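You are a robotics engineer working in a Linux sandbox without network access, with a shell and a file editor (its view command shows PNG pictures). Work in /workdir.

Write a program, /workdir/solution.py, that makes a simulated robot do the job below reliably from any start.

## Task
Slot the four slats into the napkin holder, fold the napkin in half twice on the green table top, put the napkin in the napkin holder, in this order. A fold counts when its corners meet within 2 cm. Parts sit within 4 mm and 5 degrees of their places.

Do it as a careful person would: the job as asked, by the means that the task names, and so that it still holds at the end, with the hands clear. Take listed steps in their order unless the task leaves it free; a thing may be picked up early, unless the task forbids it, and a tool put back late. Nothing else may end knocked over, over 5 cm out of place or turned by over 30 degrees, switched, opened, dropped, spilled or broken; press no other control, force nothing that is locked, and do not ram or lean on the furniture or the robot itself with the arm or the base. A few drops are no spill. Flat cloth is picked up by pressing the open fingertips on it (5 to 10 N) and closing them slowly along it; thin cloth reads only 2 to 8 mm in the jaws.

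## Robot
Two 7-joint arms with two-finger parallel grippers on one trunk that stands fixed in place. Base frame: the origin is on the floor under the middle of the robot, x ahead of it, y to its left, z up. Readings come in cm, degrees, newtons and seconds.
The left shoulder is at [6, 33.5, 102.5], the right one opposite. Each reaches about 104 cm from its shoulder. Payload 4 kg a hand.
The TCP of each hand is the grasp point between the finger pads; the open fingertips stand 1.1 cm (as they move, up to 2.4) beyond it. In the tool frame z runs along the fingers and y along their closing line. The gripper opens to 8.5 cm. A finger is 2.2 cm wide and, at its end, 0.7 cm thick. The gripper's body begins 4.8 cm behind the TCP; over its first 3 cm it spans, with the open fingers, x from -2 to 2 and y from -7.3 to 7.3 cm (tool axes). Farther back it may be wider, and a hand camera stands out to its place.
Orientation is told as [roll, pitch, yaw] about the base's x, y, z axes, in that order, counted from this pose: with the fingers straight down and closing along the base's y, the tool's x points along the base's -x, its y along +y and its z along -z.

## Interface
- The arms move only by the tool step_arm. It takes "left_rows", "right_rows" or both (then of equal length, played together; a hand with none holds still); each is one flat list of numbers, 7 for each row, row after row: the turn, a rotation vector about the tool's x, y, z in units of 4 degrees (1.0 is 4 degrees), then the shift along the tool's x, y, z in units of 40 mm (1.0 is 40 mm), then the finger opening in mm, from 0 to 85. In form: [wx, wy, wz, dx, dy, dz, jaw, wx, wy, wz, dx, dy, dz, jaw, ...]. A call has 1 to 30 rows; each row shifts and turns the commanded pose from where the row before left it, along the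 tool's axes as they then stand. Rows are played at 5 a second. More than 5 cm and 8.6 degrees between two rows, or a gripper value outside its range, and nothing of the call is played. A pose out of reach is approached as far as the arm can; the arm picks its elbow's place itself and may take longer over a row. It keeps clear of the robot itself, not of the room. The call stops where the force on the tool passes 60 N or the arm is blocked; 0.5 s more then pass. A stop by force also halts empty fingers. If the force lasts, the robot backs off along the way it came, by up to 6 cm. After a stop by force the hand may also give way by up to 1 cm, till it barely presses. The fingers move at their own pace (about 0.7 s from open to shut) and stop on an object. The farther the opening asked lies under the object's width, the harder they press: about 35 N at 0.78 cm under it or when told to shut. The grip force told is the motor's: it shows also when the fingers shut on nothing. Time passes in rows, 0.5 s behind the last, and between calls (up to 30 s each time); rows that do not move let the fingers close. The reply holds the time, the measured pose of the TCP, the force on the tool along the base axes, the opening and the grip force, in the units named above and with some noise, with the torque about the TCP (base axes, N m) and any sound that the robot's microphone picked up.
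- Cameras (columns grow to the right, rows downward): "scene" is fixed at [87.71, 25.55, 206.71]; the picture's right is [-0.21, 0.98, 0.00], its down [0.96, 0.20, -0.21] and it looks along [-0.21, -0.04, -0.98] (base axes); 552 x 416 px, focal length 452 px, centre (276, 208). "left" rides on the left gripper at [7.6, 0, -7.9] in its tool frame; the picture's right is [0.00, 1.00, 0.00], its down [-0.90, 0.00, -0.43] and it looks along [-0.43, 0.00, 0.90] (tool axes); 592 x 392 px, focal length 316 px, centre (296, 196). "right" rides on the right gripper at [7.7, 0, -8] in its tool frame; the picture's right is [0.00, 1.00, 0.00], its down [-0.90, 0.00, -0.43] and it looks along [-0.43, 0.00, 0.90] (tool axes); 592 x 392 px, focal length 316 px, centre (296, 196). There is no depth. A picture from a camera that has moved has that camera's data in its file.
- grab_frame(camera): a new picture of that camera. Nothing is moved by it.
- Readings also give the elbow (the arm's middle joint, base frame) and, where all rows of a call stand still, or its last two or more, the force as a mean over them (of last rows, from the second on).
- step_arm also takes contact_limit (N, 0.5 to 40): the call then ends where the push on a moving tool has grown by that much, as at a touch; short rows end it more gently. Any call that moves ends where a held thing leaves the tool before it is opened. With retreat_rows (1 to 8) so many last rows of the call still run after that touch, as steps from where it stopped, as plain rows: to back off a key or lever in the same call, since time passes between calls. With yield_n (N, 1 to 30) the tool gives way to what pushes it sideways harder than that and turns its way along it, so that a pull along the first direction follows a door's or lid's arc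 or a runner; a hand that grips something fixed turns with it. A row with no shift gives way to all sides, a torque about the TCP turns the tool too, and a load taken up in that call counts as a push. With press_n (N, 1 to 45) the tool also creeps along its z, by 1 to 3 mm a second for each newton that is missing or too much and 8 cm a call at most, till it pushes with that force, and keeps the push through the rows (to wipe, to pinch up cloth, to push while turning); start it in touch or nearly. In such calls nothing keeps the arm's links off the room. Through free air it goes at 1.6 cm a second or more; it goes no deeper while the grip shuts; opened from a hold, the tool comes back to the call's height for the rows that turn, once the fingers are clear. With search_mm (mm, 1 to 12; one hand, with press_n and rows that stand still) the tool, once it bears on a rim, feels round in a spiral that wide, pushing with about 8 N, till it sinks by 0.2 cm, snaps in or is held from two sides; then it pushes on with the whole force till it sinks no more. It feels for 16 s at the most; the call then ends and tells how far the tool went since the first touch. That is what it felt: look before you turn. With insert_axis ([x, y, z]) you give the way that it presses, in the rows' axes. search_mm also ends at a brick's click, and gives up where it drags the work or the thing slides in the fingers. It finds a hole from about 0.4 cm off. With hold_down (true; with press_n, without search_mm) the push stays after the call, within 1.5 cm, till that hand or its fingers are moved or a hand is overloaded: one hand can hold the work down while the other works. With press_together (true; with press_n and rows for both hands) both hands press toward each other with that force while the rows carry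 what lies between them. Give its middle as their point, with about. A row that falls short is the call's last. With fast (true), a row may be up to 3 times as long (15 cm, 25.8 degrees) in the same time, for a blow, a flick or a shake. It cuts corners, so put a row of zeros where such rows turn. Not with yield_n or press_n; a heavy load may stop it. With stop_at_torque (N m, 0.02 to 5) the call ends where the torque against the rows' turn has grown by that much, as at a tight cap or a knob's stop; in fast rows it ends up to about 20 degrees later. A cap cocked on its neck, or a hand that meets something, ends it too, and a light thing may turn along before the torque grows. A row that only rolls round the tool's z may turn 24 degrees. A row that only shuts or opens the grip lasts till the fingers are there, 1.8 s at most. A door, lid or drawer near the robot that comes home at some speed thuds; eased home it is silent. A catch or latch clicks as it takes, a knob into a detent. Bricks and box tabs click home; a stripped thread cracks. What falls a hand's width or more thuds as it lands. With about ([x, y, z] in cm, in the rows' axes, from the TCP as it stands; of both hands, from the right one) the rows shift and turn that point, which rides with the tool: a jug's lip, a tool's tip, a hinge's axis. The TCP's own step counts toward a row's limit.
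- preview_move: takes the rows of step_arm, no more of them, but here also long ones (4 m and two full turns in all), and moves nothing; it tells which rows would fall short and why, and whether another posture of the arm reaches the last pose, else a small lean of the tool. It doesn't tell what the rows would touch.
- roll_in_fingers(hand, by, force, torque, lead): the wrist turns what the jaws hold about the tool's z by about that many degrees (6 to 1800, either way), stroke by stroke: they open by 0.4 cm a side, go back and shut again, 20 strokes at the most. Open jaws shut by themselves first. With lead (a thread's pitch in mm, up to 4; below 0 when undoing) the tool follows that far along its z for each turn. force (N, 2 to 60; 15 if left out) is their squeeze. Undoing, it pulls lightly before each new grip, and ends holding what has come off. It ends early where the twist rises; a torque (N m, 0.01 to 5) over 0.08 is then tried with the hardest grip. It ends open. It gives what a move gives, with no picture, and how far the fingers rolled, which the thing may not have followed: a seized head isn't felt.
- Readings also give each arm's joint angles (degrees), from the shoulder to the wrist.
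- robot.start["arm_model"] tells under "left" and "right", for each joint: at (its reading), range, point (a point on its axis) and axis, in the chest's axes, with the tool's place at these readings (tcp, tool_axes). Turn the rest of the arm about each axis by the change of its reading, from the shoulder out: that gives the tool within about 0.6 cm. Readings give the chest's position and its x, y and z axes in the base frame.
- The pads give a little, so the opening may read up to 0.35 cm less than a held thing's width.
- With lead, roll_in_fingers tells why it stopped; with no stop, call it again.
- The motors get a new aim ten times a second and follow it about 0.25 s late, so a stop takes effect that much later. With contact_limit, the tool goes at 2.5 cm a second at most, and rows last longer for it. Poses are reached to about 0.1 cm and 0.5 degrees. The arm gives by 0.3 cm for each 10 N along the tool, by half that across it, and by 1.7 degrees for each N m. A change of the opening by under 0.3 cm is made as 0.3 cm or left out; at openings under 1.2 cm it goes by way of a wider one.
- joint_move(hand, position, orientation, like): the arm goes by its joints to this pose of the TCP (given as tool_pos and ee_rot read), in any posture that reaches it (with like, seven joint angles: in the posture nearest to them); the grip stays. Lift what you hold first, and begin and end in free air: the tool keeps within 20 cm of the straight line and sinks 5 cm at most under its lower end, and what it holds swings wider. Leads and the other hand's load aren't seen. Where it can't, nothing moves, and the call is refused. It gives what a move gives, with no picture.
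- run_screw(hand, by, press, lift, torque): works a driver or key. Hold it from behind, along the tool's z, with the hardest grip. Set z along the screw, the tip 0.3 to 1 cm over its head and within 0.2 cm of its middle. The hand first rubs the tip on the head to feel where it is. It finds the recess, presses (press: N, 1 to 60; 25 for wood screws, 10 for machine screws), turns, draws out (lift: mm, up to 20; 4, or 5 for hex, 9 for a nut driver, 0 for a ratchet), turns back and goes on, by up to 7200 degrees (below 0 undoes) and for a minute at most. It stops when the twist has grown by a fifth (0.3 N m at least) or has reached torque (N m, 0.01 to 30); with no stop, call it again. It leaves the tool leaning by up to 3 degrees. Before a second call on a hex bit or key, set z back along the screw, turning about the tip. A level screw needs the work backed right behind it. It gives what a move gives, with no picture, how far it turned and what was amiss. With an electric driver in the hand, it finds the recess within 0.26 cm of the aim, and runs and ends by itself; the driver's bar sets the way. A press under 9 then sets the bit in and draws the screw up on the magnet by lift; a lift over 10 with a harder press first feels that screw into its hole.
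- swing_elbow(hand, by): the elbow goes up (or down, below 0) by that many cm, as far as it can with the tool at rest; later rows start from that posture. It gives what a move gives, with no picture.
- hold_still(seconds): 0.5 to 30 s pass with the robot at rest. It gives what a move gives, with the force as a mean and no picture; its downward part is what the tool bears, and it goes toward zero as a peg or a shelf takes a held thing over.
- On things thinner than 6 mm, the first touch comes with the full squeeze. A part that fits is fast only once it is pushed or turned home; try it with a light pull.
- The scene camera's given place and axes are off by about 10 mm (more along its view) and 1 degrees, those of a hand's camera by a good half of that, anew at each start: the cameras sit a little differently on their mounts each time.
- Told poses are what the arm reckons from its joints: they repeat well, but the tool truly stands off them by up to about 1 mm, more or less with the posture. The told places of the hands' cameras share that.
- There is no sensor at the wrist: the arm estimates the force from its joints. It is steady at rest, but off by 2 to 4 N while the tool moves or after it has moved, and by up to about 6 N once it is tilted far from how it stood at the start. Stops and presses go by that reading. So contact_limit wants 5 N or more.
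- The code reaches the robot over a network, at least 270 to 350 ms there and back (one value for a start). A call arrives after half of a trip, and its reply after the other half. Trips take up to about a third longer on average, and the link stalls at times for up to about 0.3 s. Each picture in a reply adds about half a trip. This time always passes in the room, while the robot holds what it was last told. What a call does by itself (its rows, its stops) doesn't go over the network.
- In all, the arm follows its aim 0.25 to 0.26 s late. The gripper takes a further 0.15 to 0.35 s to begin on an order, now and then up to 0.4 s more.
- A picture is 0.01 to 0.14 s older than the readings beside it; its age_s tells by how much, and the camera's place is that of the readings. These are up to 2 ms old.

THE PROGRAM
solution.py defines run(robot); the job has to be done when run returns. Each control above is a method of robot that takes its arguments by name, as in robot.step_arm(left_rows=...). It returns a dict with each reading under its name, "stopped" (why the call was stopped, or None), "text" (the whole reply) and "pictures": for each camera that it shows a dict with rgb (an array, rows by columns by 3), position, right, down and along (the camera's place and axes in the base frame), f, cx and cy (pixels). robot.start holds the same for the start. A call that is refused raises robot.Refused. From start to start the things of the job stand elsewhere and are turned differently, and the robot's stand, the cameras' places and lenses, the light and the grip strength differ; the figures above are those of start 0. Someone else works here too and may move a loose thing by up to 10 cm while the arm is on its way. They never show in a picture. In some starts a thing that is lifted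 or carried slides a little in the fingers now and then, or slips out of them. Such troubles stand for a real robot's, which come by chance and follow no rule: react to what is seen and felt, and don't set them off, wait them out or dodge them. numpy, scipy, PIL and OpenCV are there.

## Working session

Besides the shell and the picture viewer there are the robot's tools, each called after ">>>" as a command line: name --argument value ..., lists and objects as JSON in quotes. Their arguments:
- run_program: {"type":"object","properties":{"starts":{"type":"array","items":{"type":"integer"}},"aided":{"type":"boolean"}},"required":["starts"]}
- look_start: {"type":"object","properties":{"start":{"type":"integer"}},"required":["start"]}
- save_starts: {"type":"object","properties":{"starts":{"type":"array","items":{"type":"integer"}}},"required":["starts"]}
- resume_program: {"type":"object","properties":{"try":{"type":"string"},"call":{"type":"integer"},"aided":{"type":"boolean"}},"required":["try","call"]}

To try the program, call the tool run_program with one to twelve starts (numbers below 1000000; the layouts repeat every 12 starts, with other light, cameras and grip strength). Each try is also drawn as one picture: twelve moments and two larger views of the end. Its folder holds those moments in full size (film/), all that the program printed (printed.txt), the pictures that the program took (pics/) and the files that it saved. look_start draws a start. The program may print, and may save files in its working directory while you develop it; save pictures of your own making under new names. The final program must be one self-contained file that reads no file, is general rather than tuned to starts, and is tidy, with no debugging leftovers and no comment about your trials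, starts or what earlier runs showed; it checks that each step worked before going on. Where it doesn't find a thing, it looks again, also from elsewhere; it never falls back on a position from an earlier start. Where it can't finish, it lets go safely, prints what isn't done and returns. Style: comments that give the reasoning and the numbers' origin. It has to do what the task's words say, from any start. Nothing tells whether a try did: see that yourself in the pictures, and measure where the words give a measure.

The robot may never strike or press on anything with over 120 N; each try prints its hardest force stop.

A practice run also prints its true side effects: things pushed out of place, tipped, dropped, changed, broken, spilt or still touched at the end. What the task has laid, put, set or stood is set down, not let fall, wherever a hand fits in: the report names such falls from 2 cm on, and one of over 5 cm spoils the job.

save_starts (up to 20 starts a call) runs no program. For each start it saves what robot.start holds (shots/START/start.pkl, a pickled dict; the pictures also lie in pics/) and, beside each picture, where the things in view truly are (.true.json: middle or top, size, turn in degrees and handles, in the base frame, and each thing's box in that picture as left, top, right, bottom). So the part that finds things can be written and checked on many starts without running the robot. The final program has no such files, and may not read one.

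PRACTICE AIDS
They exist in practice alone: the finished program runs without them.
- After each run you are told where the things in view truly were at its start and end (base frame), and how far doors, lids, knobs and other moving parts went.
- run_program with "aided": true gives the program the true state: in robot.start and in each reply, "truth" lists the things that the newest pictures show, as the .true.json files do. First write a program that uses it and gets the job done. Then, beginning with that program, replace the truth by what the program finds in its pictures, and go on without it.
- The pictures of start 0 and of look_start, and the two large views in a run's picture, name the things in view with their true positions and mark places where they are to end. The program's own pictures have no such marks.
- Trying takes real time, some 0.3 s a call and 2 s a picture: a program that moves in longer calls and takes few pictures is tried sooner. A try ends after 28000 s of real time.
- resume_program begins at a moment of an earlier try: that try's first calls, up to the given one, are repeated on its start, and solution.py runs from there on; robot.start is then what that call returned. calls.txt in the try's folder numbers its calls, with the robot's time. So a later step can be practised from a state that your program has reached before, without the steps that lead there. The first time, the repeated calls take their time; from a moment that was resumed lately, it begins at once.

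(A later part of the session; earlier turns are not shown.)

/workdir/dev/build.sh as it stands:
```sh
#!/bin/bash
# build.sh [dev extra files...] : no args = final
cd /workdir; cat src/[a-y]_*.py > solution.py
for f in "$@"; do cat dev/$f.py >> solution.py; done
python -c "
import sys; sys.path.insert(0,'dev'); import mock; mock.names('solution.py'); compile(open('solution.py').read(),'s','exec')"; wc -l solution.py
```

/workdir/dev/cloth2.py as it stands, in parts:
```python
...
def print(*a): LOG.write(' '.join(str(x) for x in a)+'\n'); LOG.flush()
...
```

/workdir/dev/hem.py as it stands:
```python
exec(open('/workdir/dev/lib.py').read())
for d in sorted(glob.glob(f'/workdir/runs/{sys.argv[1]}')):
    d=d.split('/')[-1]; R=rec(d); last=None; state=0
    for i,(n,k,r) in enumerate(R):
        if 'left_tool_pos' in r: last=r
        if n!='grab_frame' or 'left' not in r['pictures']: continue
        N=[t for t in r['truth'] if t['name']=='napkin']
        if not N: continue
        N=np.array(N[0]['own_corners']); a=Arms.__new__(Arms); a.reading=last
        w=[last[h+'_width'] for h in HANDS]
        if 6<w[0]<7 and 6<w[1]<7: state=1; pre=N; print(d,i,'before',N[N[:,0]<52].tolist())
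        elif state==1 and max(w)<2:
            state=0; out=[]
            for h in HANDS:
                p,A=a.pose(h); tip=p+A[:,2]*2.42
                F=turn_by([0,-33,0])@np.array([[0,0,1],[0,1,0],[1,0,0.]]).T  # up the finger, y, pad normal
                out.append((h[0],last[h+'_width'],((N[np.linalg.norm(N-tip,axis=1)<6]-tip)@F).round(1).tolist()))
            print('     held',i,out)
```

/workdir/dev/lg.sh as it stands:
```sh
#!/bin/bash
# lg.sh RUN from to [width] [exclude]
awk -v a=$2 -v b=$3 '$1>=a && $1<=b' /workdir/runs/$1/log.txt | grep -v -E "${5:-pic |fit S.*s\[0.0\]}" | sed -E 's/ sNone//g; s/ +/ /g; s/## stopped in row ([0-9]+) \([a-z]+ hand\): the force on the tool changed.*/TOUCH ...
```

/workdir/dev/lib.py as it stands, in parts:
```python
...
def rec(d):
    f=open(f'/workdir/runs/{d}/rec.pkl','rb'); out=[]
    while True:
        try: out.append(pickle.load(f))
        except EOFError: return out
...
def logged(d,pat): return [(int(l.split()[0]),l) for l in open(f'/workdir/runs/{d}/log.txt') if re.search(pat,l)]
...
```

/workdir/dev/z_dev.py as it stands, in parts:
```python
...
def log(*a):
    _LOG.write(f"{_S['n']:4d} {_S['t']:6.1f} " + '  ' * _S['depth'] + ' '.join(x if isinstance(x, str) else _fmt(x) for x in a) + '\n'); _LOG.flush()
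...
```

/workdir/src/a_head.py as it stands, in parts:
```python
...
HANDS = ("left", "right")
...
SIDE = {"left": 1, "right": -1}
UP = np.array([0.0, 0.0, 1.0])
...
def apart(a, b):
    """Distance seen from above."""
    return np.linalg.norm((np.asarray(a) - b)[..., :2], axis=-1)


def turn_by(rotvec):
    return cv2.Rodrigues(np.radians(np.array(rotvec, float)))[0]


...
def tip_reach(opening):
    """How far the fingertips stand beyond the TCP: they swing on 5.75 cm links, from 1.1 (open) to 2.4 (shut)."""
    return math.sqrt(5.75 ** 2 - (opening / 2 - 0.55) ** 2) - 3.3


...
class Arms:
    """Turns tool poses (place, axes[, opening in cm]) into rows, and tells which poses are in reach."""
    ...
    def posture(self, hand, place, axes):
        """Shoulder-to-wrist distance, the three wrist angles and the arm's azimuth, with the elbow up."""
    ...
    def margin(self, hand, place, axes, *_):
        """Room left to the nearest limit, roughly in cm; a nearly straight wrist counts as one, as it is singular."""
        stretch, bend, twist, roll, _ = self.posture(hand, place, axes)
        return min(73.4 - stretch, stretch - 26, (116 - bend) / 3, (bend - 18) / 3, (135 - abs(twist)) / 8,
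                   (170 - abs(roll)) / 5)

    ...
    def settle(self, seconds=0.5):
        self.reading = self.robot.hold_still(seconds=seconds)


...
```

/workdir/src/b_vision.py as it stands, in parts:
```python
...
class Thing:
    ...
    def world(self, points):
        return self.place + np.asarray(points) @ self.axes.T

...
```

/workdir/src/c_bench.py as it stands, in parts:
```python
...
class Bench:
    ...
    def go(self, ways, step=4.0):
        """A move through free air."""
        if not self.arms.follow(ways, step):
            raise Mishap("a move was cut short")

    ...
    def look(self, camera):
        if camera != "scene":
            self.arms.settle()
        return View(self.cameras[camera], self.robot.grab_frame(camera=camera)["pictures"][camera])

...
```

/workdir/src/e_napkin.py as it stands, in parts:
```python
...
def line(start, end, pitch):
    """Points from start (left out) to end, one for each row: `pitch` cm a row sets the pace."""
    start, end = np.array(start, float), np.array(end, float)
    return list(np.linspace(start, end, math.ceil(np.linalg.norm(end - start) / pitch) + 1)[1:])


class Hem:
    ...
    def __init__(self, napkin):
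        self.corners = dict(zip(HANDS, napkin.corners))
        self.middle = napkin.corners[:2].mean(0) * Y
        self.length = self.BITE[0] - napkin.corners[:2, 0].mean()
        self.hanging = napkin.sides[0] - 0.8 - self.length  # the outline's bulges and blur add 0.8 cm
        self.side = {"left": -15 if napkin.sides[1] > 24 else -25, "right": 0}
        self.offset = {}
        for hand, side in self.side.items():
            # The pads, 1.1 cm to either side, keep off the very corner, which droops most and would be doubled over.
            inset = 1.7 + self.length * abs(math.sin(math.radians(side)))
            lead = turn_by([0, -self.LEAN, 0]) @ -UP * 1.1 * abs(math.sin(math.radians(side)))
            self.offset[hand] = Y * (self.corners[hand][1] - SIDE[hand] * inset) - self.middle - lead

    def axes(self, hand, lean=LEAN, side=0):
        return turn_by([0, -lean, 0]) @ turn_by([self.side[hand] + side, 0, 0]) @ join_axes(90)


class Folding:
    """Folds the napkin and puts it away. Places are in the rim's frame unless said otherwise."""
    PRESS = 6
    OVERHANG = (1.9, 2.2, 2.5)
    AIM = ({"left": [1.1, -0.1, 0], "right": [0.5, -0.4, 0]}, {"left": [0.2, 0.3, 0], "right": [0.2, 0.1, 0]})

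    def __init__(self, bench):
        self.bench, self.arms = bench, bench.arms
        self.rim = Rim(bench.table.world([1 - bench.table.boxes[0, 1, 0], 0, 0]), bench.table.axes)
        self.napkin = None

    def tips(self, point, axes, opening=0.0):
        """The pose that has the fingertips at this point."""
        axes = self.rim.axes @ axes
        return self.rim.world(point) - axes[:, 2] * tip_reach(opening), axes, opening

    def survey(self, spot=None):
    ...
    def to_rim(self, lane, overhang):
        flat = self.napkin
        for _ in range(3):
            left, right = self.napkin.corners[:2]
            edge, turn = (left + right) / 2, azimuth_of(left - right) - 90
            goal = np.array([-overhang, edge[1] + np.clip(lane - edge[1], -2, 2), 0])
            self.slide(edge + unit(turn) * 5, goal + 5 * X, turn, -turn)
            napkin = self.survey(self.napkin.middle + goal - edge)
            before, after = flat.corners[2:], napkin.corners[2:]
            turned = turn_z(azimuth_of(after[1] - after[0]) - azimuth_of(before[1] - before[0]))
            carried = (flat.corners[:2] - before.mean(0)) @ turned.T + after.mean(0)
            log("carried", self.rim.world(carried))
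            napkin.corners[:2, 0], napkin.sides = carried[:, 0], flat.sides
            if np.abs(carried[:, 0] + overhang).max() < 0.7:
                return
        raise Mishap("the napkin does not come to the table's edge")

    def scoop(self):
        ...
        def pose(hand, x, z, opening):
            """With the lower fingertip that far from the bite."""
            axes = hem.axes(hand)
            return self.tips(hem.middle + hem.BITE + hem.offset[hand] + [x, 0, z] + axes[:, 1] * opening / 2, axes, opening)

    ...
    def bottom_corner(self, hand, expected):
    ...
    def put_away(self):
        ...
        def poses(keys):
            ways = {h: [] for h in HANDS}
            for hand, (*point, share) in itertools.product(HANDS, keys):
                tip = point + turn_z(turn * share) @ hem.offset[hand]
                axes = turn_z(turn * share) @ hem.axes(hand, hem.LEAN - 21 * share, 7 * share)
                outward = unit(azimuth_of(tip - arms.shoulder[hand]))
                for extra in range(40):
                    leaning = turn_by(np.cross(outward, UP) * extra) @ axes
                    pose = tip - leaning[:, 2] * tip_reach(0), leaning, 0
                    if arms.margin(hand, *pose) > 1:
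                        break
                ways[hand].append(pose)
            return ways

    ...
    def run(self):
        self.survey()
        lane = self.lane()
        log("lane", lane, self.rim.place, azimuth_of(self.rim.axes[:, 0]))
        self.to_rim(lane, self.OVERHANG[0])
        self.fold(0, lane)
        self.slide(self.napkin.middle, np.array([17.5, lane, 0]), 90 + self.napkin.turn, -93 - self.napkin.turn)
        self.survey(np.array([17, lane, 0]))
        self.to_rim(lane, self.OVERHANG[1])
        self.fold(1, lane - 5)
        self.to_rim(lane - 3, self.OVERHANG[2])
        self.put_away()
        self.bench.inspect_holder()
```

>>> run_program --starts '[12,13,19,21]' --aided true

```text
start 12: the program ran to its end; ended at 324 s after 148 calls; force stops 0; side effects: none; picture: runs/025_start12/film.png
truly, at the start (base frame, cm): napkin holder middle [66.6, -10.3, 76.1], turned -163.0 degrees; side slat middle [60.1, 56.7, 76.6], turned -126.0 degrees; side slat middle [62.8, 54.7, 76.6], turned -126.0 degrees; side slat middle [65.6, 52.7, 76.6], turned -126.0 degrees; side slat middle [68.3, 50.7, 76.6], turned -126.0 degrees; napkin middle [67.0, 25.1, 74.0], its own corners [[51.0, 42.4, 74.1], [50.0, 10.1, 74.1], [82.2, 8.5, 74.1], [83.2, 40.8, 74.1]], 100% lying open; green table top top [79.8, 25.0, 74.0], turned -90.0 degrees; napkin holder top [66.6, -10.3, 75.0], turned -163.0 degrees; slotted block middle [64.2, 53.7, 74.9], turned -126.0 degrees
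truly, at the end (base frame, cm): napkin holder middle [66.6, -10.3, 76.1], turned -163.0 degrees; side slat middle [60.1, 56.7, 76.6], turned -126.0 degrees; side slat middle [62.8, 54.7, 76.6], turned -126.0 degrees; side slat middle [65.6, 52.7, 76.6], turned -126.0 degrees; side slat middle [68.3, 50.7, 76.6], turned -126.0 degrees; napkin middle [62.7, -13.3, 76.0], its own corners [[57.5, -5.2, 75.3], [56.0, -7.1, 76.4], [55.7, -7.2, 76.1], [58.5, -6.6, 75.5]], 21% lying open; green table top top [79.8, 25.0, 74.0], turned -90.0 degrees; napkin holder top [66.6, -10.3, 75.0], turned -163.0 degrees; blue cased muffin middle [48.3, -61.5, 77.1], turned -129.0 degrees; red cased muffin middle [48.3, -69.5, 77.1], turned 106.0 degrees; green cased muffin middle [56.3, -61.5, 77.1], turned 12.0 degrees; blue cased muffin middle [56.3, -69.5, 77.1], turned -113.0 degrees; green cased muffin middle [64.3, -61.5, 77.1], turned -160.0 degrees; slotted block middle [64.2, 53.7, 74.9], turned -126.0 degrees; muffin board middle [60.3, -69.5, 74.4], turned -90.0 degrees; red cased muffin middle [64.3, -69.5, 77.1], turned 90.0 degrees

start 13: the program ran to its end; ended at 314 s after 139 calls; force stops 0; side effects: none; picture: runs/025_start13/film.png
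truly, at the start (base frame, cm): napkin holder middle [68.3, -7.4, 76.1], turned 18.0 degrees; side slat middle [57.0, 60.3, 76.6], turned -104.0 degrees; side slat middle [60.3, 59.5, 76.6], turned -104.0 degrees; side slat middle [63.6, 58.7, 76.6], turned -104.0 degrees; side slat middle [66.9, 57.9, 76.6], turned -104.0 degrees; napkin middle [74.6, 28.8, 74.0], its own corners [[58.4, 45.9, 74.1], [57.7, 13.6, 74.1], [90.0, 12.3, 74.1], [90.6, 44.6, 74.1]], 100% lying open; green table top top [79.8, 30.0, 74.0], turned -90.0 degrees; napkin holder top [68.3, -7.4, 75.0], turned 18.0 degrees; slotted block middle [62.0, 59.1, 74.9], turned -104.0 degrees
truly, at the end (base frame, cm): napkin holder middle [68.3, -7.4, 76.1], turned 18.0 degrees; side slat middle [57.0, 60.3, 76.6], turned -104.0 degrees; side slat middle [60.3, 59.5, 76.6], turned -104.0 degrees; side slat middle [63.6, 58.7, 76.6], turned -104.0 degrees; side slat middle [66.9, 57.9, 76.6], turned -104.0 degrees; napkin middle [65.5, -9.6, 75.6], its own corners [[56.9, -2.6, 75.1], [58.7, -3.5, 75.5], [56.9, -3.8, 75.2], [56.5, -3.2, 75.1]], 25% lying open; green table top top [79.8, 30.0, 74.0], turned -90.0 degrees; napkin holder top [68.3, -7.4, 75.0], turned 18.0 degrees; blue cased muffin middle [48.3, -56.5, 77.1], turned -129.0 degrees; red cased muffin middle [48.3, -64.5, 77.1], turned 106.0 degrees; green cased muffin middle [56.3, -56.5, 77.1], turned 12.0 degrees; slotted block middle [62.0, 59.1, 74.9], turned -104.0 degrees; muffin board middle [60.3, -64.5, 74.4], turned -90.0 degrees

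start 19: the program ran to its end; ended at 317 s after 141 calls; force stops 0; side effects: none; picture: runs/025_start19/film.png
truly, at the start (base frame, cm): napkin holder middle [74.7, -11.8, 76.1], turned 75.0 degrees; side slat middle [63.4, 54.6, 76.6], turned -97.0 degrees; side slat middle [66.8, 54.1, 76.6], turned -97.0 degrees; side slat middle [70.2, 53.7, 76.6], turned -97.0 degrees; side slat middle [73.5, 53.3, 76.6], turned -97.0 degrees; napkin middle [67.2, 26.1, 74.0], its own corners [[51.0, 43.3, 74.1], [50.3, 11.0, 74.1], [82.6, 9.7, 74.1], [83.2, 42.0, 74.1]], 100% lying open; green table top top [79.8, 25.0, 74.0], turned -90.0 degrees; napkin holder top [74.7, -11.8, 75.0], turned 75.0 degrees; slotted block middle [68.5, 53.9, 74.9], turned -97.0 degrees
truly, at the end (base frame, cm): napkin holder middle [74.7, -11.8, 76.1], turned 75.0 degrees; side slat middle [63.4, 54.6, 76.6], turned -97.0 degrees; side slat middle [66.8, 54.1, 76.6], turned -97.0 degrees; side slat middle [70.2, 53.7, 76.6], turned -97.0 degrees; side slat middle [73.5, 53.3, 76.6], turned -97.0 degrees; napkin middle [72.6, -11.6, 75.7], its own corners [[67.5, -2.5, 75.8], [68.6, -3.1, 76.3], [67.9, -3.1, 76.3], [67.6, -3.1, 75.9]], 24% lying open; green table top top [79.8, 25.0, 74.0], turned -90.0 degrees; napkin holder top [74.7, -11.8, 75.0], turned 75.0 degrees; blue cased muffin middle [48.3, -61.5, 77.1], turned -129.0 degrees; green cased muffin middle [56.3, -61.5, 77.1], turned 12.0 degrees; green cased muffin middle [64.3, -61.5, 77.1], turned -160.0 degrees; muffin board middle [60.3, -69.5, 74.4], turned -90.0 degrees; slotted block middle [68.5, 53.9, 74.9], turned -97.0 degrees; blue cased muffin middle [72.3, -61.5, 77.1], turned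 -176.0 degrees; green cased muffin middle [72.3, -69.5, 77.1], turned -35.0 degrees

start 21: the program ran to its end; ended at 277 s after 127 calls; force stops 0; side effects: nh napkin is still touched; picture: runs/025_start21/film.png
truly, at the start (base frame, cm): napkin holder middle [72.5, -11.8, 76.1], turned -162.0 degrees; side slat middle [57.9, 57.2, 76.6], turned -74.0 degrees; side slat middle [61.1, 58.1, 76.6], turned -74.0 degrees; side slat middle [64.4, 59.1, 76.6], turned -74.0 degrees; side slat middle [67.7, 60.0, 76.6], turned -74.0 degrees; napkin middle [70.3, 24.9, 74.0], its own corners [[53.8, 41.9, 74.1], [53.6, 9.5, 74.1], [85.9, 8.6, 74.1], [86.2, 41.0, 74.1]], 100% lying open; green table top top [79.8, 25.0, 74.0], turned -90.0 degrees; napkin holder top [72.5, -11.8, 75.0], turned -162.0 degrees; slotted block middle [62.8, 58.6, 74.9], turned -74.0 degrees
truly, at the end (base frame, cm): napkin holder middle [72.5, -11.8, 76.1], turned -162.0 degrees; side slat middle [57.9, 57.2, 76.6], turned -74.0 degrees; side slat middle [61.1, 58.1, 76.6], turned -74.0 degrees; side slat middle [64.4, 59.1, 76.6], turned -74.0 degrees; side slat middle [67.7, 60.0, 76.6], turned -74.0 degrees; napkin middle [55.9, 18.3, 75.8], its own corners [[49.6, 25.4, 77.1], [50.9, 26.4, 78.9], [50.1, 26.6, 78.5], [49.2, 26.2, 78.8]], 23% lying open; green table top top [79.8, 25.0, 74.0], turned -90.0 degrees; napkin holder top [72.5, -11.8, 75.0], turned -162.0 degrees; slotted block middle [62.8, 58.6, 74.9], turned -74.0 degrees
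Not finished: a move was cut short
```

```bash
cd /workdir; python dev/cs.py '025*' | grep -v -E 'variant|slide'; python dev/hem.py '025*'
```

```text
== 025_start12
    58 left seen-exp [-0.2 -0.3] true-seen [[0.0, 0.0]]
    60 right seen-exp [-0.3 -0.6] true-seen [[-0.1, -0.1]]
   68 fold [0.1,0.2] [0.7,0.5] top 75.7 s[17.3,33.3] t-1.2 f0.92
    109 left seen-exp [-1.4  0.6] true-seen [[0.2, 0.4], [-0.3, -0.8]]
    111 right seen-exp [1.8 2.2] true-seen []
   119 fold max 3.0 [[-0.9,0.6],[1.5,-0.2],[0.9,0.4],[-1.4,-0.7]] top 77.8 s[17.5,16.7] t0.4 f0.84
   147 put_away max 2.9 [[0.6,1.3],[-0.9,-0.6],[-1.2,-0.7],[1.6,-0.1]] top 78.1 
== 025_start13
    58 left seen-exp [-0.8 -0.2] true-seen [[0.1, -0.0]]
    60 right seen-exp [-0.9 -0.7] true-seen [[0.0, 0.0]]
   68 fold [-0.2,-0.2] [1.3,-0.1] top 75.7 s[17.5,33.2] t-1.0 f0.91
    100 left seen-exp [-0.2 -1.8] true-seen [[1.7, 0.8], [-0.0, -0.2]]
    102 right seen-exp [ 3.  -1.3] true-seen []
   110 fold max 2.5 [[0.7,1.4],[0.6,-1.1],[-0.4,-0.3],[-1.0,0.0]] top 76.6 s[17.5,17.8] t17.4 f0.87
   138 put_away max 2.3 [[-0.4,0.7],[1.5,-0.2],[-0.4,-0.5],[-0.8,0.1]] top 77.8 
== 025_start19
    59 left seen-exp [0.6 0.6] true-seen [[0.0, 0.1]]
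    61 right seen-exp [-0.3  0.2] true-seen [[0.2, 0.1]]
   69 fold [0.7,0.4] [-0.3,0.8] top 75.6 s[17.0,33.2] t-2.5 f0.92
    101 left seen-exp [ 0.6 -0.5] true-seen [[-0.1, 0.7], [-0.9, -0.1]]
    103 right seen-exp [ 0.9 -0.4] true-seen []
   111 fold max 1.2 [[0.3,0.6],[0.4,0.0],[-0.3,-0.3],[-0.4,-0.3]] top 76.8 s[16.6,16.7] t2.1 f0.92
   140 put_away max 1.3 [[-0.4,0.4],[0.7,-0.2],[0.0,-0.2],[-0.3,-0.2]] top 78.3 
== 025_start21
    59 left seen-exp [0.2 0.5] true-seen [[0.2, 0.0]]
    61 right seen-exp [-0.4  0.3] true-seen [[0.0, -0.4]]
   69 fold [0.5,0.6] [0.0,0.9] top 75.7 s[17.3,33.4] t-2.6 f0.92
    101 left seen-exp [-2.4 -1.4] true-seen [[0.5, 0.2], [-0.3, -0.5]]
    103 right seen-exp [-0.2 -1.5] true-seen []
   111 fold max 1.9 [[0.0,0.3],[0.9,0.1],[0.0,0.0],[-1.0,-0.5]] top 76.5 s[16.9,16.7] t9.3 f0.90
  127 ## left hand out of reach, approached as far as the arm can: row 9 (row 9: joint 2, 4 at its end (1 is at the shoulder); short by 0.6 cm and 7.0 degrees)
  127 277.1 !! Mishap a move was cut short [_run:1446, run:1333, put_away:1312, go:608]
```

```bash
cd /workdir; python dev/hem.py '025*'; python dev/cs.py '025*' | grep -E '==|slide'; dev/lg.sh 025_start21 120 128 230 'fit|pic' | cut -c1-200; cat > dev/f2.py <<'E'
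import cv2,numpy as np,glob,sys,re
# f2.py runglob nth-fold : pictures of one fold
rows=[]
for d in sorted(glob.glob(f'/workdir/runs/{sys.argv[1]}')):
    fs=[f for f in sorted(glob.glob(d+'/pics/*.png'),key=lambda f:int(f.split('/')[-1].split('_')[0])) if not f.split('/')[-1].startswith('000')]
    L=open(d+'/log.txt').read().split('\n'); k=-1; start=[]
    for l in L:
        if re.search(r' pic ',l): k+=1
        if re.search(r'> (fold|put_away)',l): start.append(k+1)
    s=start[int(sys.argv[2])]; sel=[int(x) for x in sys.argv[3].split(',')]; a=[]
    for i in sel:
        im=cv2.imread(fs[min(s+i,len(fs)-1)])
        a.append(cv2.resize(im,(320,212),interpolation=cv2.INTER_AREA))
    rows.append(np.hstack(a))
cv2.imwrite('/workdir/z.png',np.clip(np.vstack(rows)*1.2,0,255).astype(np.uint8))
E
python dev/f2.py '025*' 1 2,4,5,6,9
```

```text
== 025_start12
   77 slide [0.2,-0.1] [0.5,-0.7] top 75.7 s[33.0,17.0] t-1.2 f0.92
   86 slide [0.3,-0.1] [0.5,-0.6] top 75.7 s[33.2,17.1] t1.3 f0.92
   95 slide [0.3,-0.1] [0.4,-0.7] top 75.7 s[33.2,17.2] t2.2 f0.91
   128 slide max 3.3 [[-0.3,0.8],[1.1,-0.4],[0.5,0.2],[-1.1,-0.4]] top 77.3 s[16.6,16.7] t-11.8 f0.85
== 025_start13
   77 slide [-0.2,0.2] [0.0,-1.4] top 75.7 s[33.1,17.1] t-0.7 f0.91
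   86 slide [-0.2,0.2] [0.0,-1.3] top 75.7 s[33.2,17.2] t1.0 f0.92
   119 slide max 2.5 [[1.1,1.1],[0.2,-1.2],[-0.5,-0.1],[-0.9,0.3]] top 76.5 s[17.3,17.8] t-1.2 f0.88
== 025_start19
   78 slide [0.5,-0.7] [0.8,0.3] top 75.6 s[32.9,16.8] t-0.6 f0.92
   87 slide [0.5,-0.8] [0.7,0.3] top 75.7 s[33.3,16.9] t0.9 f0.92
   120 slide max 1.2 [[0.0,0.5],[0.5,0.1],[-0.2,-0.2],[-0.3,-0.3]] top 76.8 s[16.6,16.8] t-0.4 f0.92
== 025_start21
   78 slide [0.6,-0.5] [0.9,0.1] top 75.7 s[33.0,17.1] t-1.1 f0.92
   87 slide [0.6,-0.5] [0.9,0.1] top 75.7 s[33.2,17.2] t0.3 f0.91
   120 slide max 2.0 [[0.0,0.2],[0.9,0.0],[0.1,0.0],[-1.0,-0.4]] top 76.5 s[16.9,16.7] t0.6 f0.91
 120 257.9 < survey O m[55.9,18.5] s[16.9,16.7] t0.6 f0.91 c[[47.5,26.2],[47.6,11.0],[63.5,10.4],[63.8,26.6]]
 120 257.9 carried [[47.61, 26.2, 74.08], [47.56, 11.24, 74.08]]
 120 257.9 > put_away
 121 264.8 mv 22 l[45.01,28.04,85.42][82,31,-27] F[0.5,-0.4,-0.1] w8.05 j[-54,-20,-9] r[44.89,8.64,85.1][90,33,0] F[-0.2,-1.8,-2.5] w7.99 j[29,27,4]
 122 264.8 bare 0.00
 123 268.0 mv 8 l[51.31,23.95,75.34][83,31,-26] F[-0.2,-0.6,-0.1] w8.05 j[-38,-37,-15] r[51.55,12.67,75.05][90,33,0] F[-0.7,-1.5,-3.7] w7.99 j[28,23,5]
 126 272.8 mv 15 l[48.8,24.44,77.05][82,31,-27] F[1.3,0.6,3.5] w0.43 j[-38,-38,-16] r[48.92,12.73,77.01][90,33,0] F[-0.3,-1.1,1.0] w0.32 j[28,23,3]
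 127 277.1 mv 30 l[49.08,24.58,79.11][76,60,-37] F[0.0,0.4,-0.8] w0.32 j[-12,-52,30] r[49.74,12.6,80.22][90,33,0] F[-0.9,-0.8,-2.2] w0.32 j[26,28,8] ## left hand out of reach, approached as far as the
 127 277.1 !! Mishap a move was cut short [_run:1446, run:1333, put_away:1312, go:608]
 127 277.1 end
```

View /workdir/z.png

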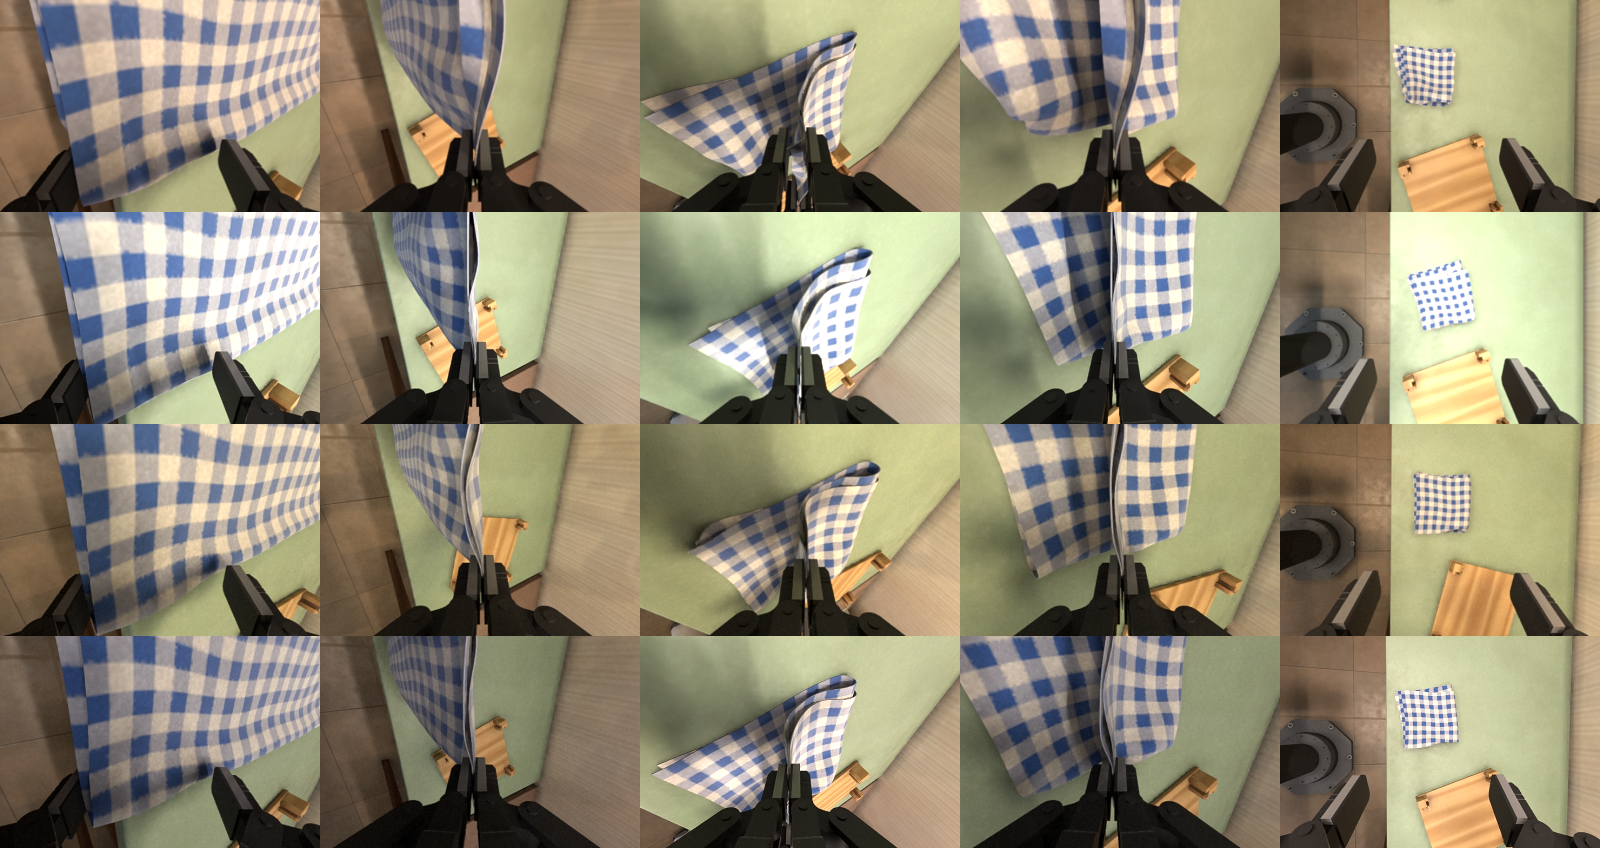

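```bash
cd /workdir; sed -i 's/6<w\[0\]<7 and 6<w\[1\]<7/6<w[0]<8.3 and 6<w[1]<8.3/' dev/hem.py; python dev/hem.py '025*'; for r in 12 13 21; do grep -E 'pic (left|scene)|> fold' runs/025_start$r/log.txt | sed -E 's/ (si|na|sl)\[[^ ]*//g; s/ +/ /g' | awk '/> fold 1/{f=1} f&&n<7{print; n++}' | cut -c1-120; done
```

```text
025_start12 48 before [[48.3, 41.1, 73.5], [48.2, 8.8, 73.5]]
     held 53 [('l', 0.17, [[1.5, 2.5, -0.0]]), ('r', 0.17, [[2.3, -1.4, 0.0]])]
025_start12 99 before [[47.9, 32.1, 74.6], [47.8, 32.8, 73.5]]
     held 104 [('l', 1.2, [[2.8, 1.9, 0.5], [2.1, 2.6, -0.5]]), ('r', 0.28, [])]
025_start12 132 before [[48.9, 29.9, 72.3], [49.8, 28.7, 74.7], [49.2, 29.3, 74.6], [48.9, 28.6, 72.0]]
     held 138 [('l', 0.45, [[-0.1, 2.7, -1.1], [1.7, 1.7, 0.2], [1.8, 1.6, 0.2], [-0.3, 1.5, -0.8]]), ('r', 0.39, [])]
025_start13 48 before [[48.1, 44.0, 73.5], [48.2, 11.7, 73.5]]
     held 53 [('l', 0.16, [[1.7, 2.4, -0.0]]), ('r', 0.16, [[2.3, -1.5, 0.0]])]
025_start13 90 before [[47.8, 34.6, 74.0], [47.9, 35.9, 73.5]]
     held 95 [('l', 0.2, [[2.0, 1.2, 0.1], [1.8, 2.3, -0.0]]), ('r', 0.2, [])]
025_start13 123 before [[49.4, 30.5, 74.2], [48.5, 28.2, 74.5], [47.8, 29.3, 74.5], [47.8, 29.6, 73.3]]
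     held 129 [('l', 0.28, [[0.5, 3.2, -1.2], [1.4, 1.4, 0.2], [1.9, 2.1, 0.1], [2.3, 2.3, -0.0]]), ('r', 1.2, [])]
025_start19 49 before [[48.0, 41.2, 73.4], [48.1, 8.9, 73.5]]
     held 54 [('l', 0.15, [[0.8, 2.6, -0.1]]), ('r', 0.15, [[2.6, -1.0, -0.0]])]
025_start19 91 before [[48.6, 31.3, 74.2], [47.9, 30.9, 73.7]]
     held 96 [('l', 0.2, [[1.4, 2.8, 0.0], [1.7, 2.5, 0.0]]), ('r', 0.2, [])]
025_start19 124 before [[47.8, 28.4, 74.2], [48.2, 28.0, 74.6], [47.5, 27.7, 74.1], [47.7, 27.6, 73.8]]
     held 130 [('l', 0.32, [[0.8, 3.1, 0.5], [1.4, 2.3, 0.5], [1.5, 2.2, 0.5], [1.5, 2.2, 0.5]]), ('r', 0.32, [])]
025_start21 49 before [[47.9, 39.8, 73.4], [48.3, 7.5, 73.6]]
     held 54 [('l', 0.16, [[2.1, 2.5, 0.1]]), ('r', 0.16, [[2.0, -1.6, 0.0]])]
025_start21 91 before [[48.9, 31.4, 74.2], [48.0, 31.3, 73.6]]
     held 96 [('l', 0.19, [[1.0, 2.5, 0.1], [1.4, 2.4, 0.0]]), ('r', 0.19, [])]
025_start21 124 before [[48.5, 26.7, 74.0], [49.4, 26.5, 74.4], [48.6, 26.5, 74.3], [47.5, 26.1, 73.9]]
 95 205.2 > fold 1 -5.26
 97 212.0 pic scene N[[79.8,33.3,74.1],[47.8,32.1,73.8],[47.4,32.8,73.3],[79.5,33.4,74.1]] top75.7
 99 215.0 pic left N[[79.8,33.3,74.1],[47.9,32.1,74.6],[47.8,32.8,73.5],[79.5,33.4,74.1]] top75.7
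 104 226.0 pic left N[[52.1,28.3,76.7],[50.7,26.7,108.7],[50.2,27.4,107.6],[52.1,27.9,76.8]] top108.7
 109 236.5 pic left N[[54.2,28.7,74.1],[60.6,26.7,81.8],[60.1,27.4,80.7],[53.7,27.5,74.1]] top81.8
 113 241.2 pic left N[[51.3,27.9,74.1],[55.3,27.8,77.9],[54.8,28.4,76.8],[51.0,26.5,74.1]] top78.4
 119 256.2 pic left N[[50.9,29.2,74.1],[53.3,28.4,74.5],[52.7,29.0,74.2],[50.4,27.9,74.2]] top77.8
 86 189.9 > fold 1 -7.40
 88 196.5 pic scene N[[79.9,35.9,74.1],[47.8,34.6,74.0],[47.8,35.9,73.6],[80.1,35.7,74.1]] top75.7
 90 200.7 pic left N[[79.9,35.9,74.1],[47.8,34.6,74.0],[47.9,35.9,73.5],[80.1,35.7,74.1]] top75.7
 95 211.9 pic left N[[53.4,30.5,76.7],[50.4,29.4,108.0],[50.4,30.5,107.8],[53.0,29.8,76.2]] top108.1
 100 223.5 pic left N[[56.8,29.8,74.2],[60.5,29.4,80.7],[60.5,30.5,80.5],[55.1,28.9,74.1]] top80.8
 104 228.3 pic left N[[55.8,29.1,74.0],[56.2,27.7,76.9],[56.2,28.8,76.7],[54.0,27.8,74.1]] top77.9
 110 243.4 pic left N[[55.8,28.9,74.1],[55.7,26.4,74.5],[54.7,27.2,74.3],[54.1,27.5,74.1]] top76.6
 87 187.3 > fold 1 -6.88
 89 193.2 pic scene N[[80.9,31.0,74.1],[48.9,31.4,74.2],[48.0,31.3,73.6],[80.3,31.5,74.1]] top75.7
 91 196.2 pic left N[[80.9,31.0,74.1],[48.9,31.4,74.2],[48.0,31.3,73.6],[80.3,31.5,74.1]] top75.7
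 96 207.2 pic left N[[51.9,25.4,75.4],[51.2,26.2,107.3],[51.0,26.1,107.6],[51.8,25.1,75.5]] top108.0
 101 217.9 pic left N[[53.4,25.1,74.1],[60.6,26.2,79.9],[60.4,26.1,80.2],[52.6,24.4,74.1]] top80.4
 105 222.7 pic left N[[52.8,24.9,74.2],[54.4,24.9,76.3],[54.2,24.8,76.5],[51.8,24.1,74.1]] top76.8
 111 237.9 pic left N[[52.9,25.0,74.1],[53.7,24.8,74.4],[52.9,24.7,74.4],[51.9,24.2,74.1]] top76.5
```

```bash
cd /workdir; cat > dev/fd.py <<'E'
"""per fold: bottom corners' shift after the hover, top corners relative to the fingertips at put-down and where they end"""
exec(open('/workdir/dev/lib.py').read())
f=lambda a:'('+','.join('%+.1f'%x for x in a)+')'
for d in sorted(glob.glob(f'/workdir/runs/{sys.argv[1]}')):
    d=d.split('/')[-1]; R=rec(d); N={}; P={}; last=None
    for i,(n,k,r) in enumerate(R):
        if 'left_tool_pos' in r: last=r
        t=[t for t in r.get('truth') or [] if t['name']=='napkin'] if n=='grab_frame' else []
        if t: N[i]=np.array(t[0]['own_corners']); P[i]=last
    hov=[i for i,l in logged(d,'corner right')]; sv=[i for i,l in logged(d,'< survey')]
    for nth,i in enumerate(hov):
        if nth!=int(sys.argv[2]): continue
        j=min(x for x in N if x>i); e=min(x for x in sv if x>i); a=Arms.__new__(Arms); a.reading=P[j]; out=[]
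        for h in HANDS:
            p,A=a.pose(h); tip=p+A[:,2]*2.42
            low=[c for c in range(4) if N[i][c,2]<76 and apart(N[i][c],tip)<8]; top=[c for c in range(4) if N[i][c,2]>77 and apart(N[j][c],tip)<8]
            if top: out.append(f"{h[0]} w{P[j][h+'_width']} bottom dragged {f((N[j]-N[i])[low,:2].mean(0))} at release {f((N[e]-N[j])[low,:2].mean(0))} top-tip held {f((N[j][top].mean(0)-tip))} after {f((N[e][top].mean(0)-tip)[:2])} gap {f((N[e][top].mean(0)-N[e][low].mean(0))[:2])}")
        print(d[:3],d[9:],' | '.join(out))
E
python dev/fd.py '02[35]*' 0 | sed 's/bottom dragged/drag/g; s/at release/rel/g; s/top-tip //g'; echo; python dev/fd.py '02[345]*' 1 2>&1 | sed 's/bottom dragged/drag/g; s/at release/rel/g; s/top-tip //g'
```

```text
023 14 l w0.14 drag (+0.1,+0.0) rel (+0.0,+0.0) held (-1.3,+2.1,+2.0) after (-2.8,+1.7) gap (-0.6,+0.0) | r w0.14 drag (+0.0,+0.0) rel (+0.0,+0.0) held (-1.6,-0.9,+2.5) after (-2.6,-1.4) gap (+0.4,+0.3)
023 15 l w0.25 drag (+0.0,+0.0) rel (+0.0,+0.0) held (+0.0,+1.7,-0.0) after (-2.3,+2.1) gap (+0.2,+0.3) | r w0.15 drag (+0.0,+0.0) rel (+0.0,+0.0) held (-1.4,-1.1,+2.3) after (-3.0,-0.9) gap (+0.1,+1.1)
023 16 l w0.25 drag (+0.0,+0.0) rel (+0.1,+0.0) held (-0.2,+1.2,+0.2) after (-2.1,+1.9) gap (+0.2,+0.0) | r w0.15 drag (+0.0,+0.1) rel (+0.0,+0.0) held (-1.5,-1.1,+2.2) after (-2.9,-1.0) gap (-0.3,+0.8)
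023 17 l w0.16 drag (+0.8,-0.3) rel (+0.1,+0.0) held (-1.4,+1.9,+2.2) after (-3.1,+2.8) gap (-1.5,+1.5) | r w0.16 drag (-1.8,-0.3) rel (+0.0,+0.0) held (-2.0,-0.4,+3.1) after (-3.9,-1.0) gap (-4.5,+2.9)
023 20 l w0.16 drag (+0.0,+0.0) rel (+0.0,-0.1) held (-0.3,+2.3,+0.4) after (-2.8,+1.9) gap (+0.0,+0.4) | r w0.16 drag (+0.0,+0.1) rel (+0.0,+0.0) held (-1.5,-0.9,+2.3) after (-2.9,-0.8) gap (-0.3,+0.9)
025 12 l w0.17 drag (+0.3,-0.3) rel (+0.1,+0.1) held (-0.9,+2.6,+1.2) after (-2.3,+2.3) gap (+0.1,+0.2) | r w0.17 drag (-0.7,-0.3) rel (+0.0,+0.0) held (-1.3,-1.4,+1.8) after (-2.7,-1.4) gap (+0.7,+0.5)
025 13 l w0.16 drag (+0.4,-0.4) rel (-0.1,-0.1) held (-0.9,+2.4,+1.3) after (-2.9,+1.7) gap (-0.2,-0.2) | r w0.16 drag (-1.1,-0.4) rel (+0.0,+0.0) held (-1.2,-1.5,+2.0) after (-2.2,-2.0) gap (+1.3,-0.1)
025 19 l w0.15 drag (+0.5,+0.0) rel (+0.0,+0.0) held (-0.4,+2.5,+0.5) after (-1.8,+2.8) gap (+0.7,+0.4) | r w0.15 drag (-0.3,+0.0) rel (+0.0,+0.1) held (-1.5,-1.0,+2.2) after (-3.0,-0.4) gap (-0.3,+0.8)
025 21 l w0.16 drag (+0.2,-0.1) rel (+0.2,+0.0) held (-1.1,+2.6,+1.8) after (-2.1,+3.0) gap (+0.5,+0.6) | r w0.16 drag (-0.4,-0.1) rel (+0.0,+0.2) held (-1.1,-1.6,+1.7) after (-2.8,-0.7) gap (+0.0,+0.9)

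023 14 l w0.22 drag (-0.2,-0.1) rel (-0.1,+0.6) held (-1.0,+1.6,+1.6) after (-2.4,+2.0) gap (+0.2,-0.4)
023 15 l w0.21 drag (+0.3,-0.2) rel (+0.2,+0.7) held (-1.0,+1.3,+1.5) after (-2.5,+1.6) gap (-0.6,-1.0)
023 16 l w0.19 drag (+0.1,+0.2) rel (+0.2,+0.3) held (-0.8,+1.6,+1.1) after (-1.7,+2.0) gap (+0.6,-0.3)
023 17 l w0.16 drag (-2.9,-1.3) rel (+0.0,-0.2) held (-1.5,+1.3,+2.3) after (-3.3,+0.1) gap (-3.3,-0.2)
023 20 l w0.2 drag (-0.2,-0.1) rel (+0.2,+0.1) held (-0.8,+1.6,+1.1) after (-1.7,+1.5) gap (+0.5,-0.4)
024 12 l w0.2 drag (-1.2,-0.4) rel (+0.2,+0.2) held (-0.7,+2.3,+0.9) after (-1.7,+2.3) gap (+1.2,+0.4)
024 13 l w0.2 drag (-0.3,-0.2) rel (-0.3,-0.6) held (-0.6,+2.0,+0.8) after (-1.5,+1.1) gap (+0.8,-0.4)
024 19 l w0.2 drag (-0.1,+0.0) rel (-0.0,-0.3) held (-0.6,+2.1,+0.9) after (-1.5,+1.2) gap (+0.4,-0.6)
024 21 l w0.19 drag (-1.5,-0.2) rel (+0.0,+0.0) held (-0.6,+2.4,+0.8) after (-1.7,+1.7) gap (+1.6,-0.1)
025 12 l w1.2 drag (-2.8,-0.9) rel (-0.5,+1.3) held (-1.5,+2.3,+2.0) after (-3.5,+2.9) gap (+2.4,+0.2)
025 13 l w0.2 drag (-1.1,-0.9) rel (+0.1,-0.3) held (-1.1,+1.8,+1.6) after (-2.1,+0.3) gap (+0.2,-1.4)
025 19 l w0.2 drag (+0.1,+0.1) rel (+0.2,+0.1) held (-0.8,+2.6,+1.2) after (-2.0,+2.5) gap (+0.1,-0.3)
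025 21 l w0.24 drag (-0.7,-0.2) rel (+0.1,+0.1) held (-0.6,+2.4,+1.0) after (-1.6,+2.3) gap (+0.9,+0.1)
```

```bash
cd /workdir; python - <<'E'
s=open('src/e_napkin.py').read()
s=s.replace('({"left": [1.1, -0.1, 0], "right": [0.5, -0.4, 0]}, {"left": [0.2, 0.3, 0], "right": [0.2, 0.1, 0]})','({"left": [0.9, -0.1, 0], "right": [0.9, 0.4, 0]}, {"left": [0.2, 0.1, 0], "right": [0.2, 0.3, 0]})')
s=s.replace("self.corners[hand][1] - SIDE[hand] * inset","self.corners[hand][1] - SIDE[hand] * inset")
s=s.replace("""                for extra in range(40):
                    leaning = turn_by(np.cross(outward, UP) * extra) @ axes
                    pose = tip - leaning[:, 2] * tip_reach(0), leaning, 0
                    if arms.margin(hand, *pose) > 1:
                        break
""","""                for extra in range(40):
                    leaning = turn_by(np.cross(outward, UP) * extra) @ axes
                    pose = tip - leaning[:, 2] * tip_reach(0), leaning, 0
                    if arms.posture(hand, *pose[:2])[0] < 72:
                        break
""")
s=s.replace("edge[1] + np.clip(lane - edge[1], -2, 2)","edge[1] + np.clip(lane - edge[1], -2, 2) if flat.sides[0] > 24 else lane")
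s=s.replace("self.to_rim(lane - 3,","self.to_rim(lane + 2,")
open('src/e_napkin.py','w').write(s)
E
cat > dev/var.py <<'E'
SLATS = False
VARIANT = {0: dict(K=0), 1: dict(K=2), 7: dict(K=4), 9: dict(K=1), 2: dict(K=3), 4: dict(K=5)}
_fold = Folding.fold
def _efold(self, folds, lane):
    if folds == 0: return _fold(self, folds, lane)
    bench, arms, hem = self.bench, self.arms, self.scoop()
    L, e = hem.hanging, 6.0
    def carry(keys, pitch=1.3):
        pts = []
        for k in keys:
            k = np.array([k[0], lane, k[1]]) if len(k) == 2 else k
            pts += line(self._at, k, pitch); self._at = k
        bench.go({h: [self.tips(p + hem.offset[h] - 0.1 * SIDE[h] * Y, hem.axes(h)) for p in pts] for h in HANDS})
    self._at = start = hem.middle + hem.BITE
    carry([hem.middle + [3, 0, 18]], 2)
    LAND = {'A0': [(e - 3.5, L + 2)], 'A1': [(2.5, L + 1.5), (3.2, L - .3), (8, L - 1.8), (13.5, L - 5), (18.5, L - 10)]}
    RET = {'R0': [(18, 12.15), (14.6, 10.7), (11.5, 9), (8.9, 6.9), (6.5, 4.5), (3.2, 2.0)],
           'R1': [(18, 13.5), (14.2, 13.3), (11, 12.6), (8.2, 11.2), (5.8, 9), (3.6, 5.2)],
           'R2': [(17, 14), (14.5, 13), (12, 11.7), (9, 9.7), (6.3, 7), (3.8, 3.5)]}
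    combos = [('A0', 'R0'), ('A1', 'R1'), ('A0', 'R2'), ('A1', 'R0'), ('A0', 'R1'), ('A1', 'R2')]
    for n in range(6):
        a, r = combos[(n + self.K) % 6]
        carry(LAND[a][:1], 2); arms.settle(1.0); log('TRY', a, r); bench.look('left')
        carry(LAND[a][1:] + [(e + x, z) for x, z in RET[r][:5]])
        hover, ways, seen = self._at, {}, {}
        for hand in HANDS:
            expected = np.array([e, lane + hem.corners[hand][1] - hem.middle[1], 0])
            corner = self.bottom_corner(hand, expected)
            log("corner", hand, self.rim.world(expected), corner is not None and self.rim.world(corner))
            seen[hand] = corner = expected if corner is None else corner
        for hand in HANDS:
            goal = (seen[hand] - hem.corners[hand]) * [1, 1, 0] + start + 0.3 * UP + self.AIM[folds][hand]
            via = goal + [RET[r][5][0] - 2.7, 0, RET[r][5][1] - .8]
            ways[hand] = [self.tips(p + hem.offset[hand], hem.axes(hand)) for p in [*np.linspace(hover, via, 5)[1:], *np.linspace(via, goal, 5)[1:]]]
        bench.go(ways)
        for hand in HANDS:
            corner = self.bottom_corner(hand, seen[hand])
            log("again", hand, self.rim.world(seen[hand]), corner is not None and self.rim.world(corner))
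        if n == 5: break
        self._at = np.array([e + 2.7, lane, .8])
        carry([(e + 6, 8), (e + 7, 16), (e + 3, 24)], 2)
    ways = {}
    for hand in HANDS:
        place, turned = arms.pose(hand)
        ways[hand] = [(place + turned[:, 1] * opening / 2 - self.rim.axes[:, 0] * back + UP * up, turned, opening)
                      for opening, back, up in [(1.6, 0, 0)] * 4 + [(2.6, 1, 0), (3.6, 2, 0), (4.6, 3, 0), (5, 4, 0), (5, 6, 1), (5, 5, 9)]]
    bench.go(ways)
    self.survey(np.array([e + 8, lane, 0]))
Folding.fold = _efold
E
cat > dev/tr.py <<'E'
import sys,glob,re,json,numpy as np
f=lambda a:'('+','.join('%+.1f'%x for x in a)+')'
rows=[]
for d in sorted(glob.glob(f'/workdir/runs/{sys.argv[1]}')):
    N=None; T=None
    for l in open(d+'/log.txt'):
        m=re.search(r'N(\[\[.*?\]\]) top',l)
        if m: N=np.array(json.loads(m[1]))
        if ' TRY ' in l: T={'v':' '.join(l.split()[3:]),'n':l.split()[0]}
        m=re.search(r' (corner|again) (\w+) (\[.*?\]) (\[.*?\]|False)',l)
        if m and T is not None:
            T[m[1]+m[2][0]]=(np.array(json.loads(m[4]))-json.loads(m[3]))[:2] if m[4]!='False' else [9,9]; T['N'+m[1]]=N
            if m[1]+m[2]=='againright':
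                A,B=T['Ncorner'],T['Nagain']
                rows.append(f"{T['v']} s{d[-2:]} n{T['n']:>3} land l{f(T['cornerl'])} r{f(T['cornerr'])} 0-3 {f(B[0]-B[3])} drag {f((B-A)[[0,3],:2].mean(0))} seen l{f(T['againl'])} r{f(T['againr'])} 2-3 {f((B[2]-B[3])[:2])}")
print('\n'.join(sorted(rows)))
E
dev/build.sh z_dev cl var
```

```text
UNDEFINED _F in _brief
1498 solution.py
```

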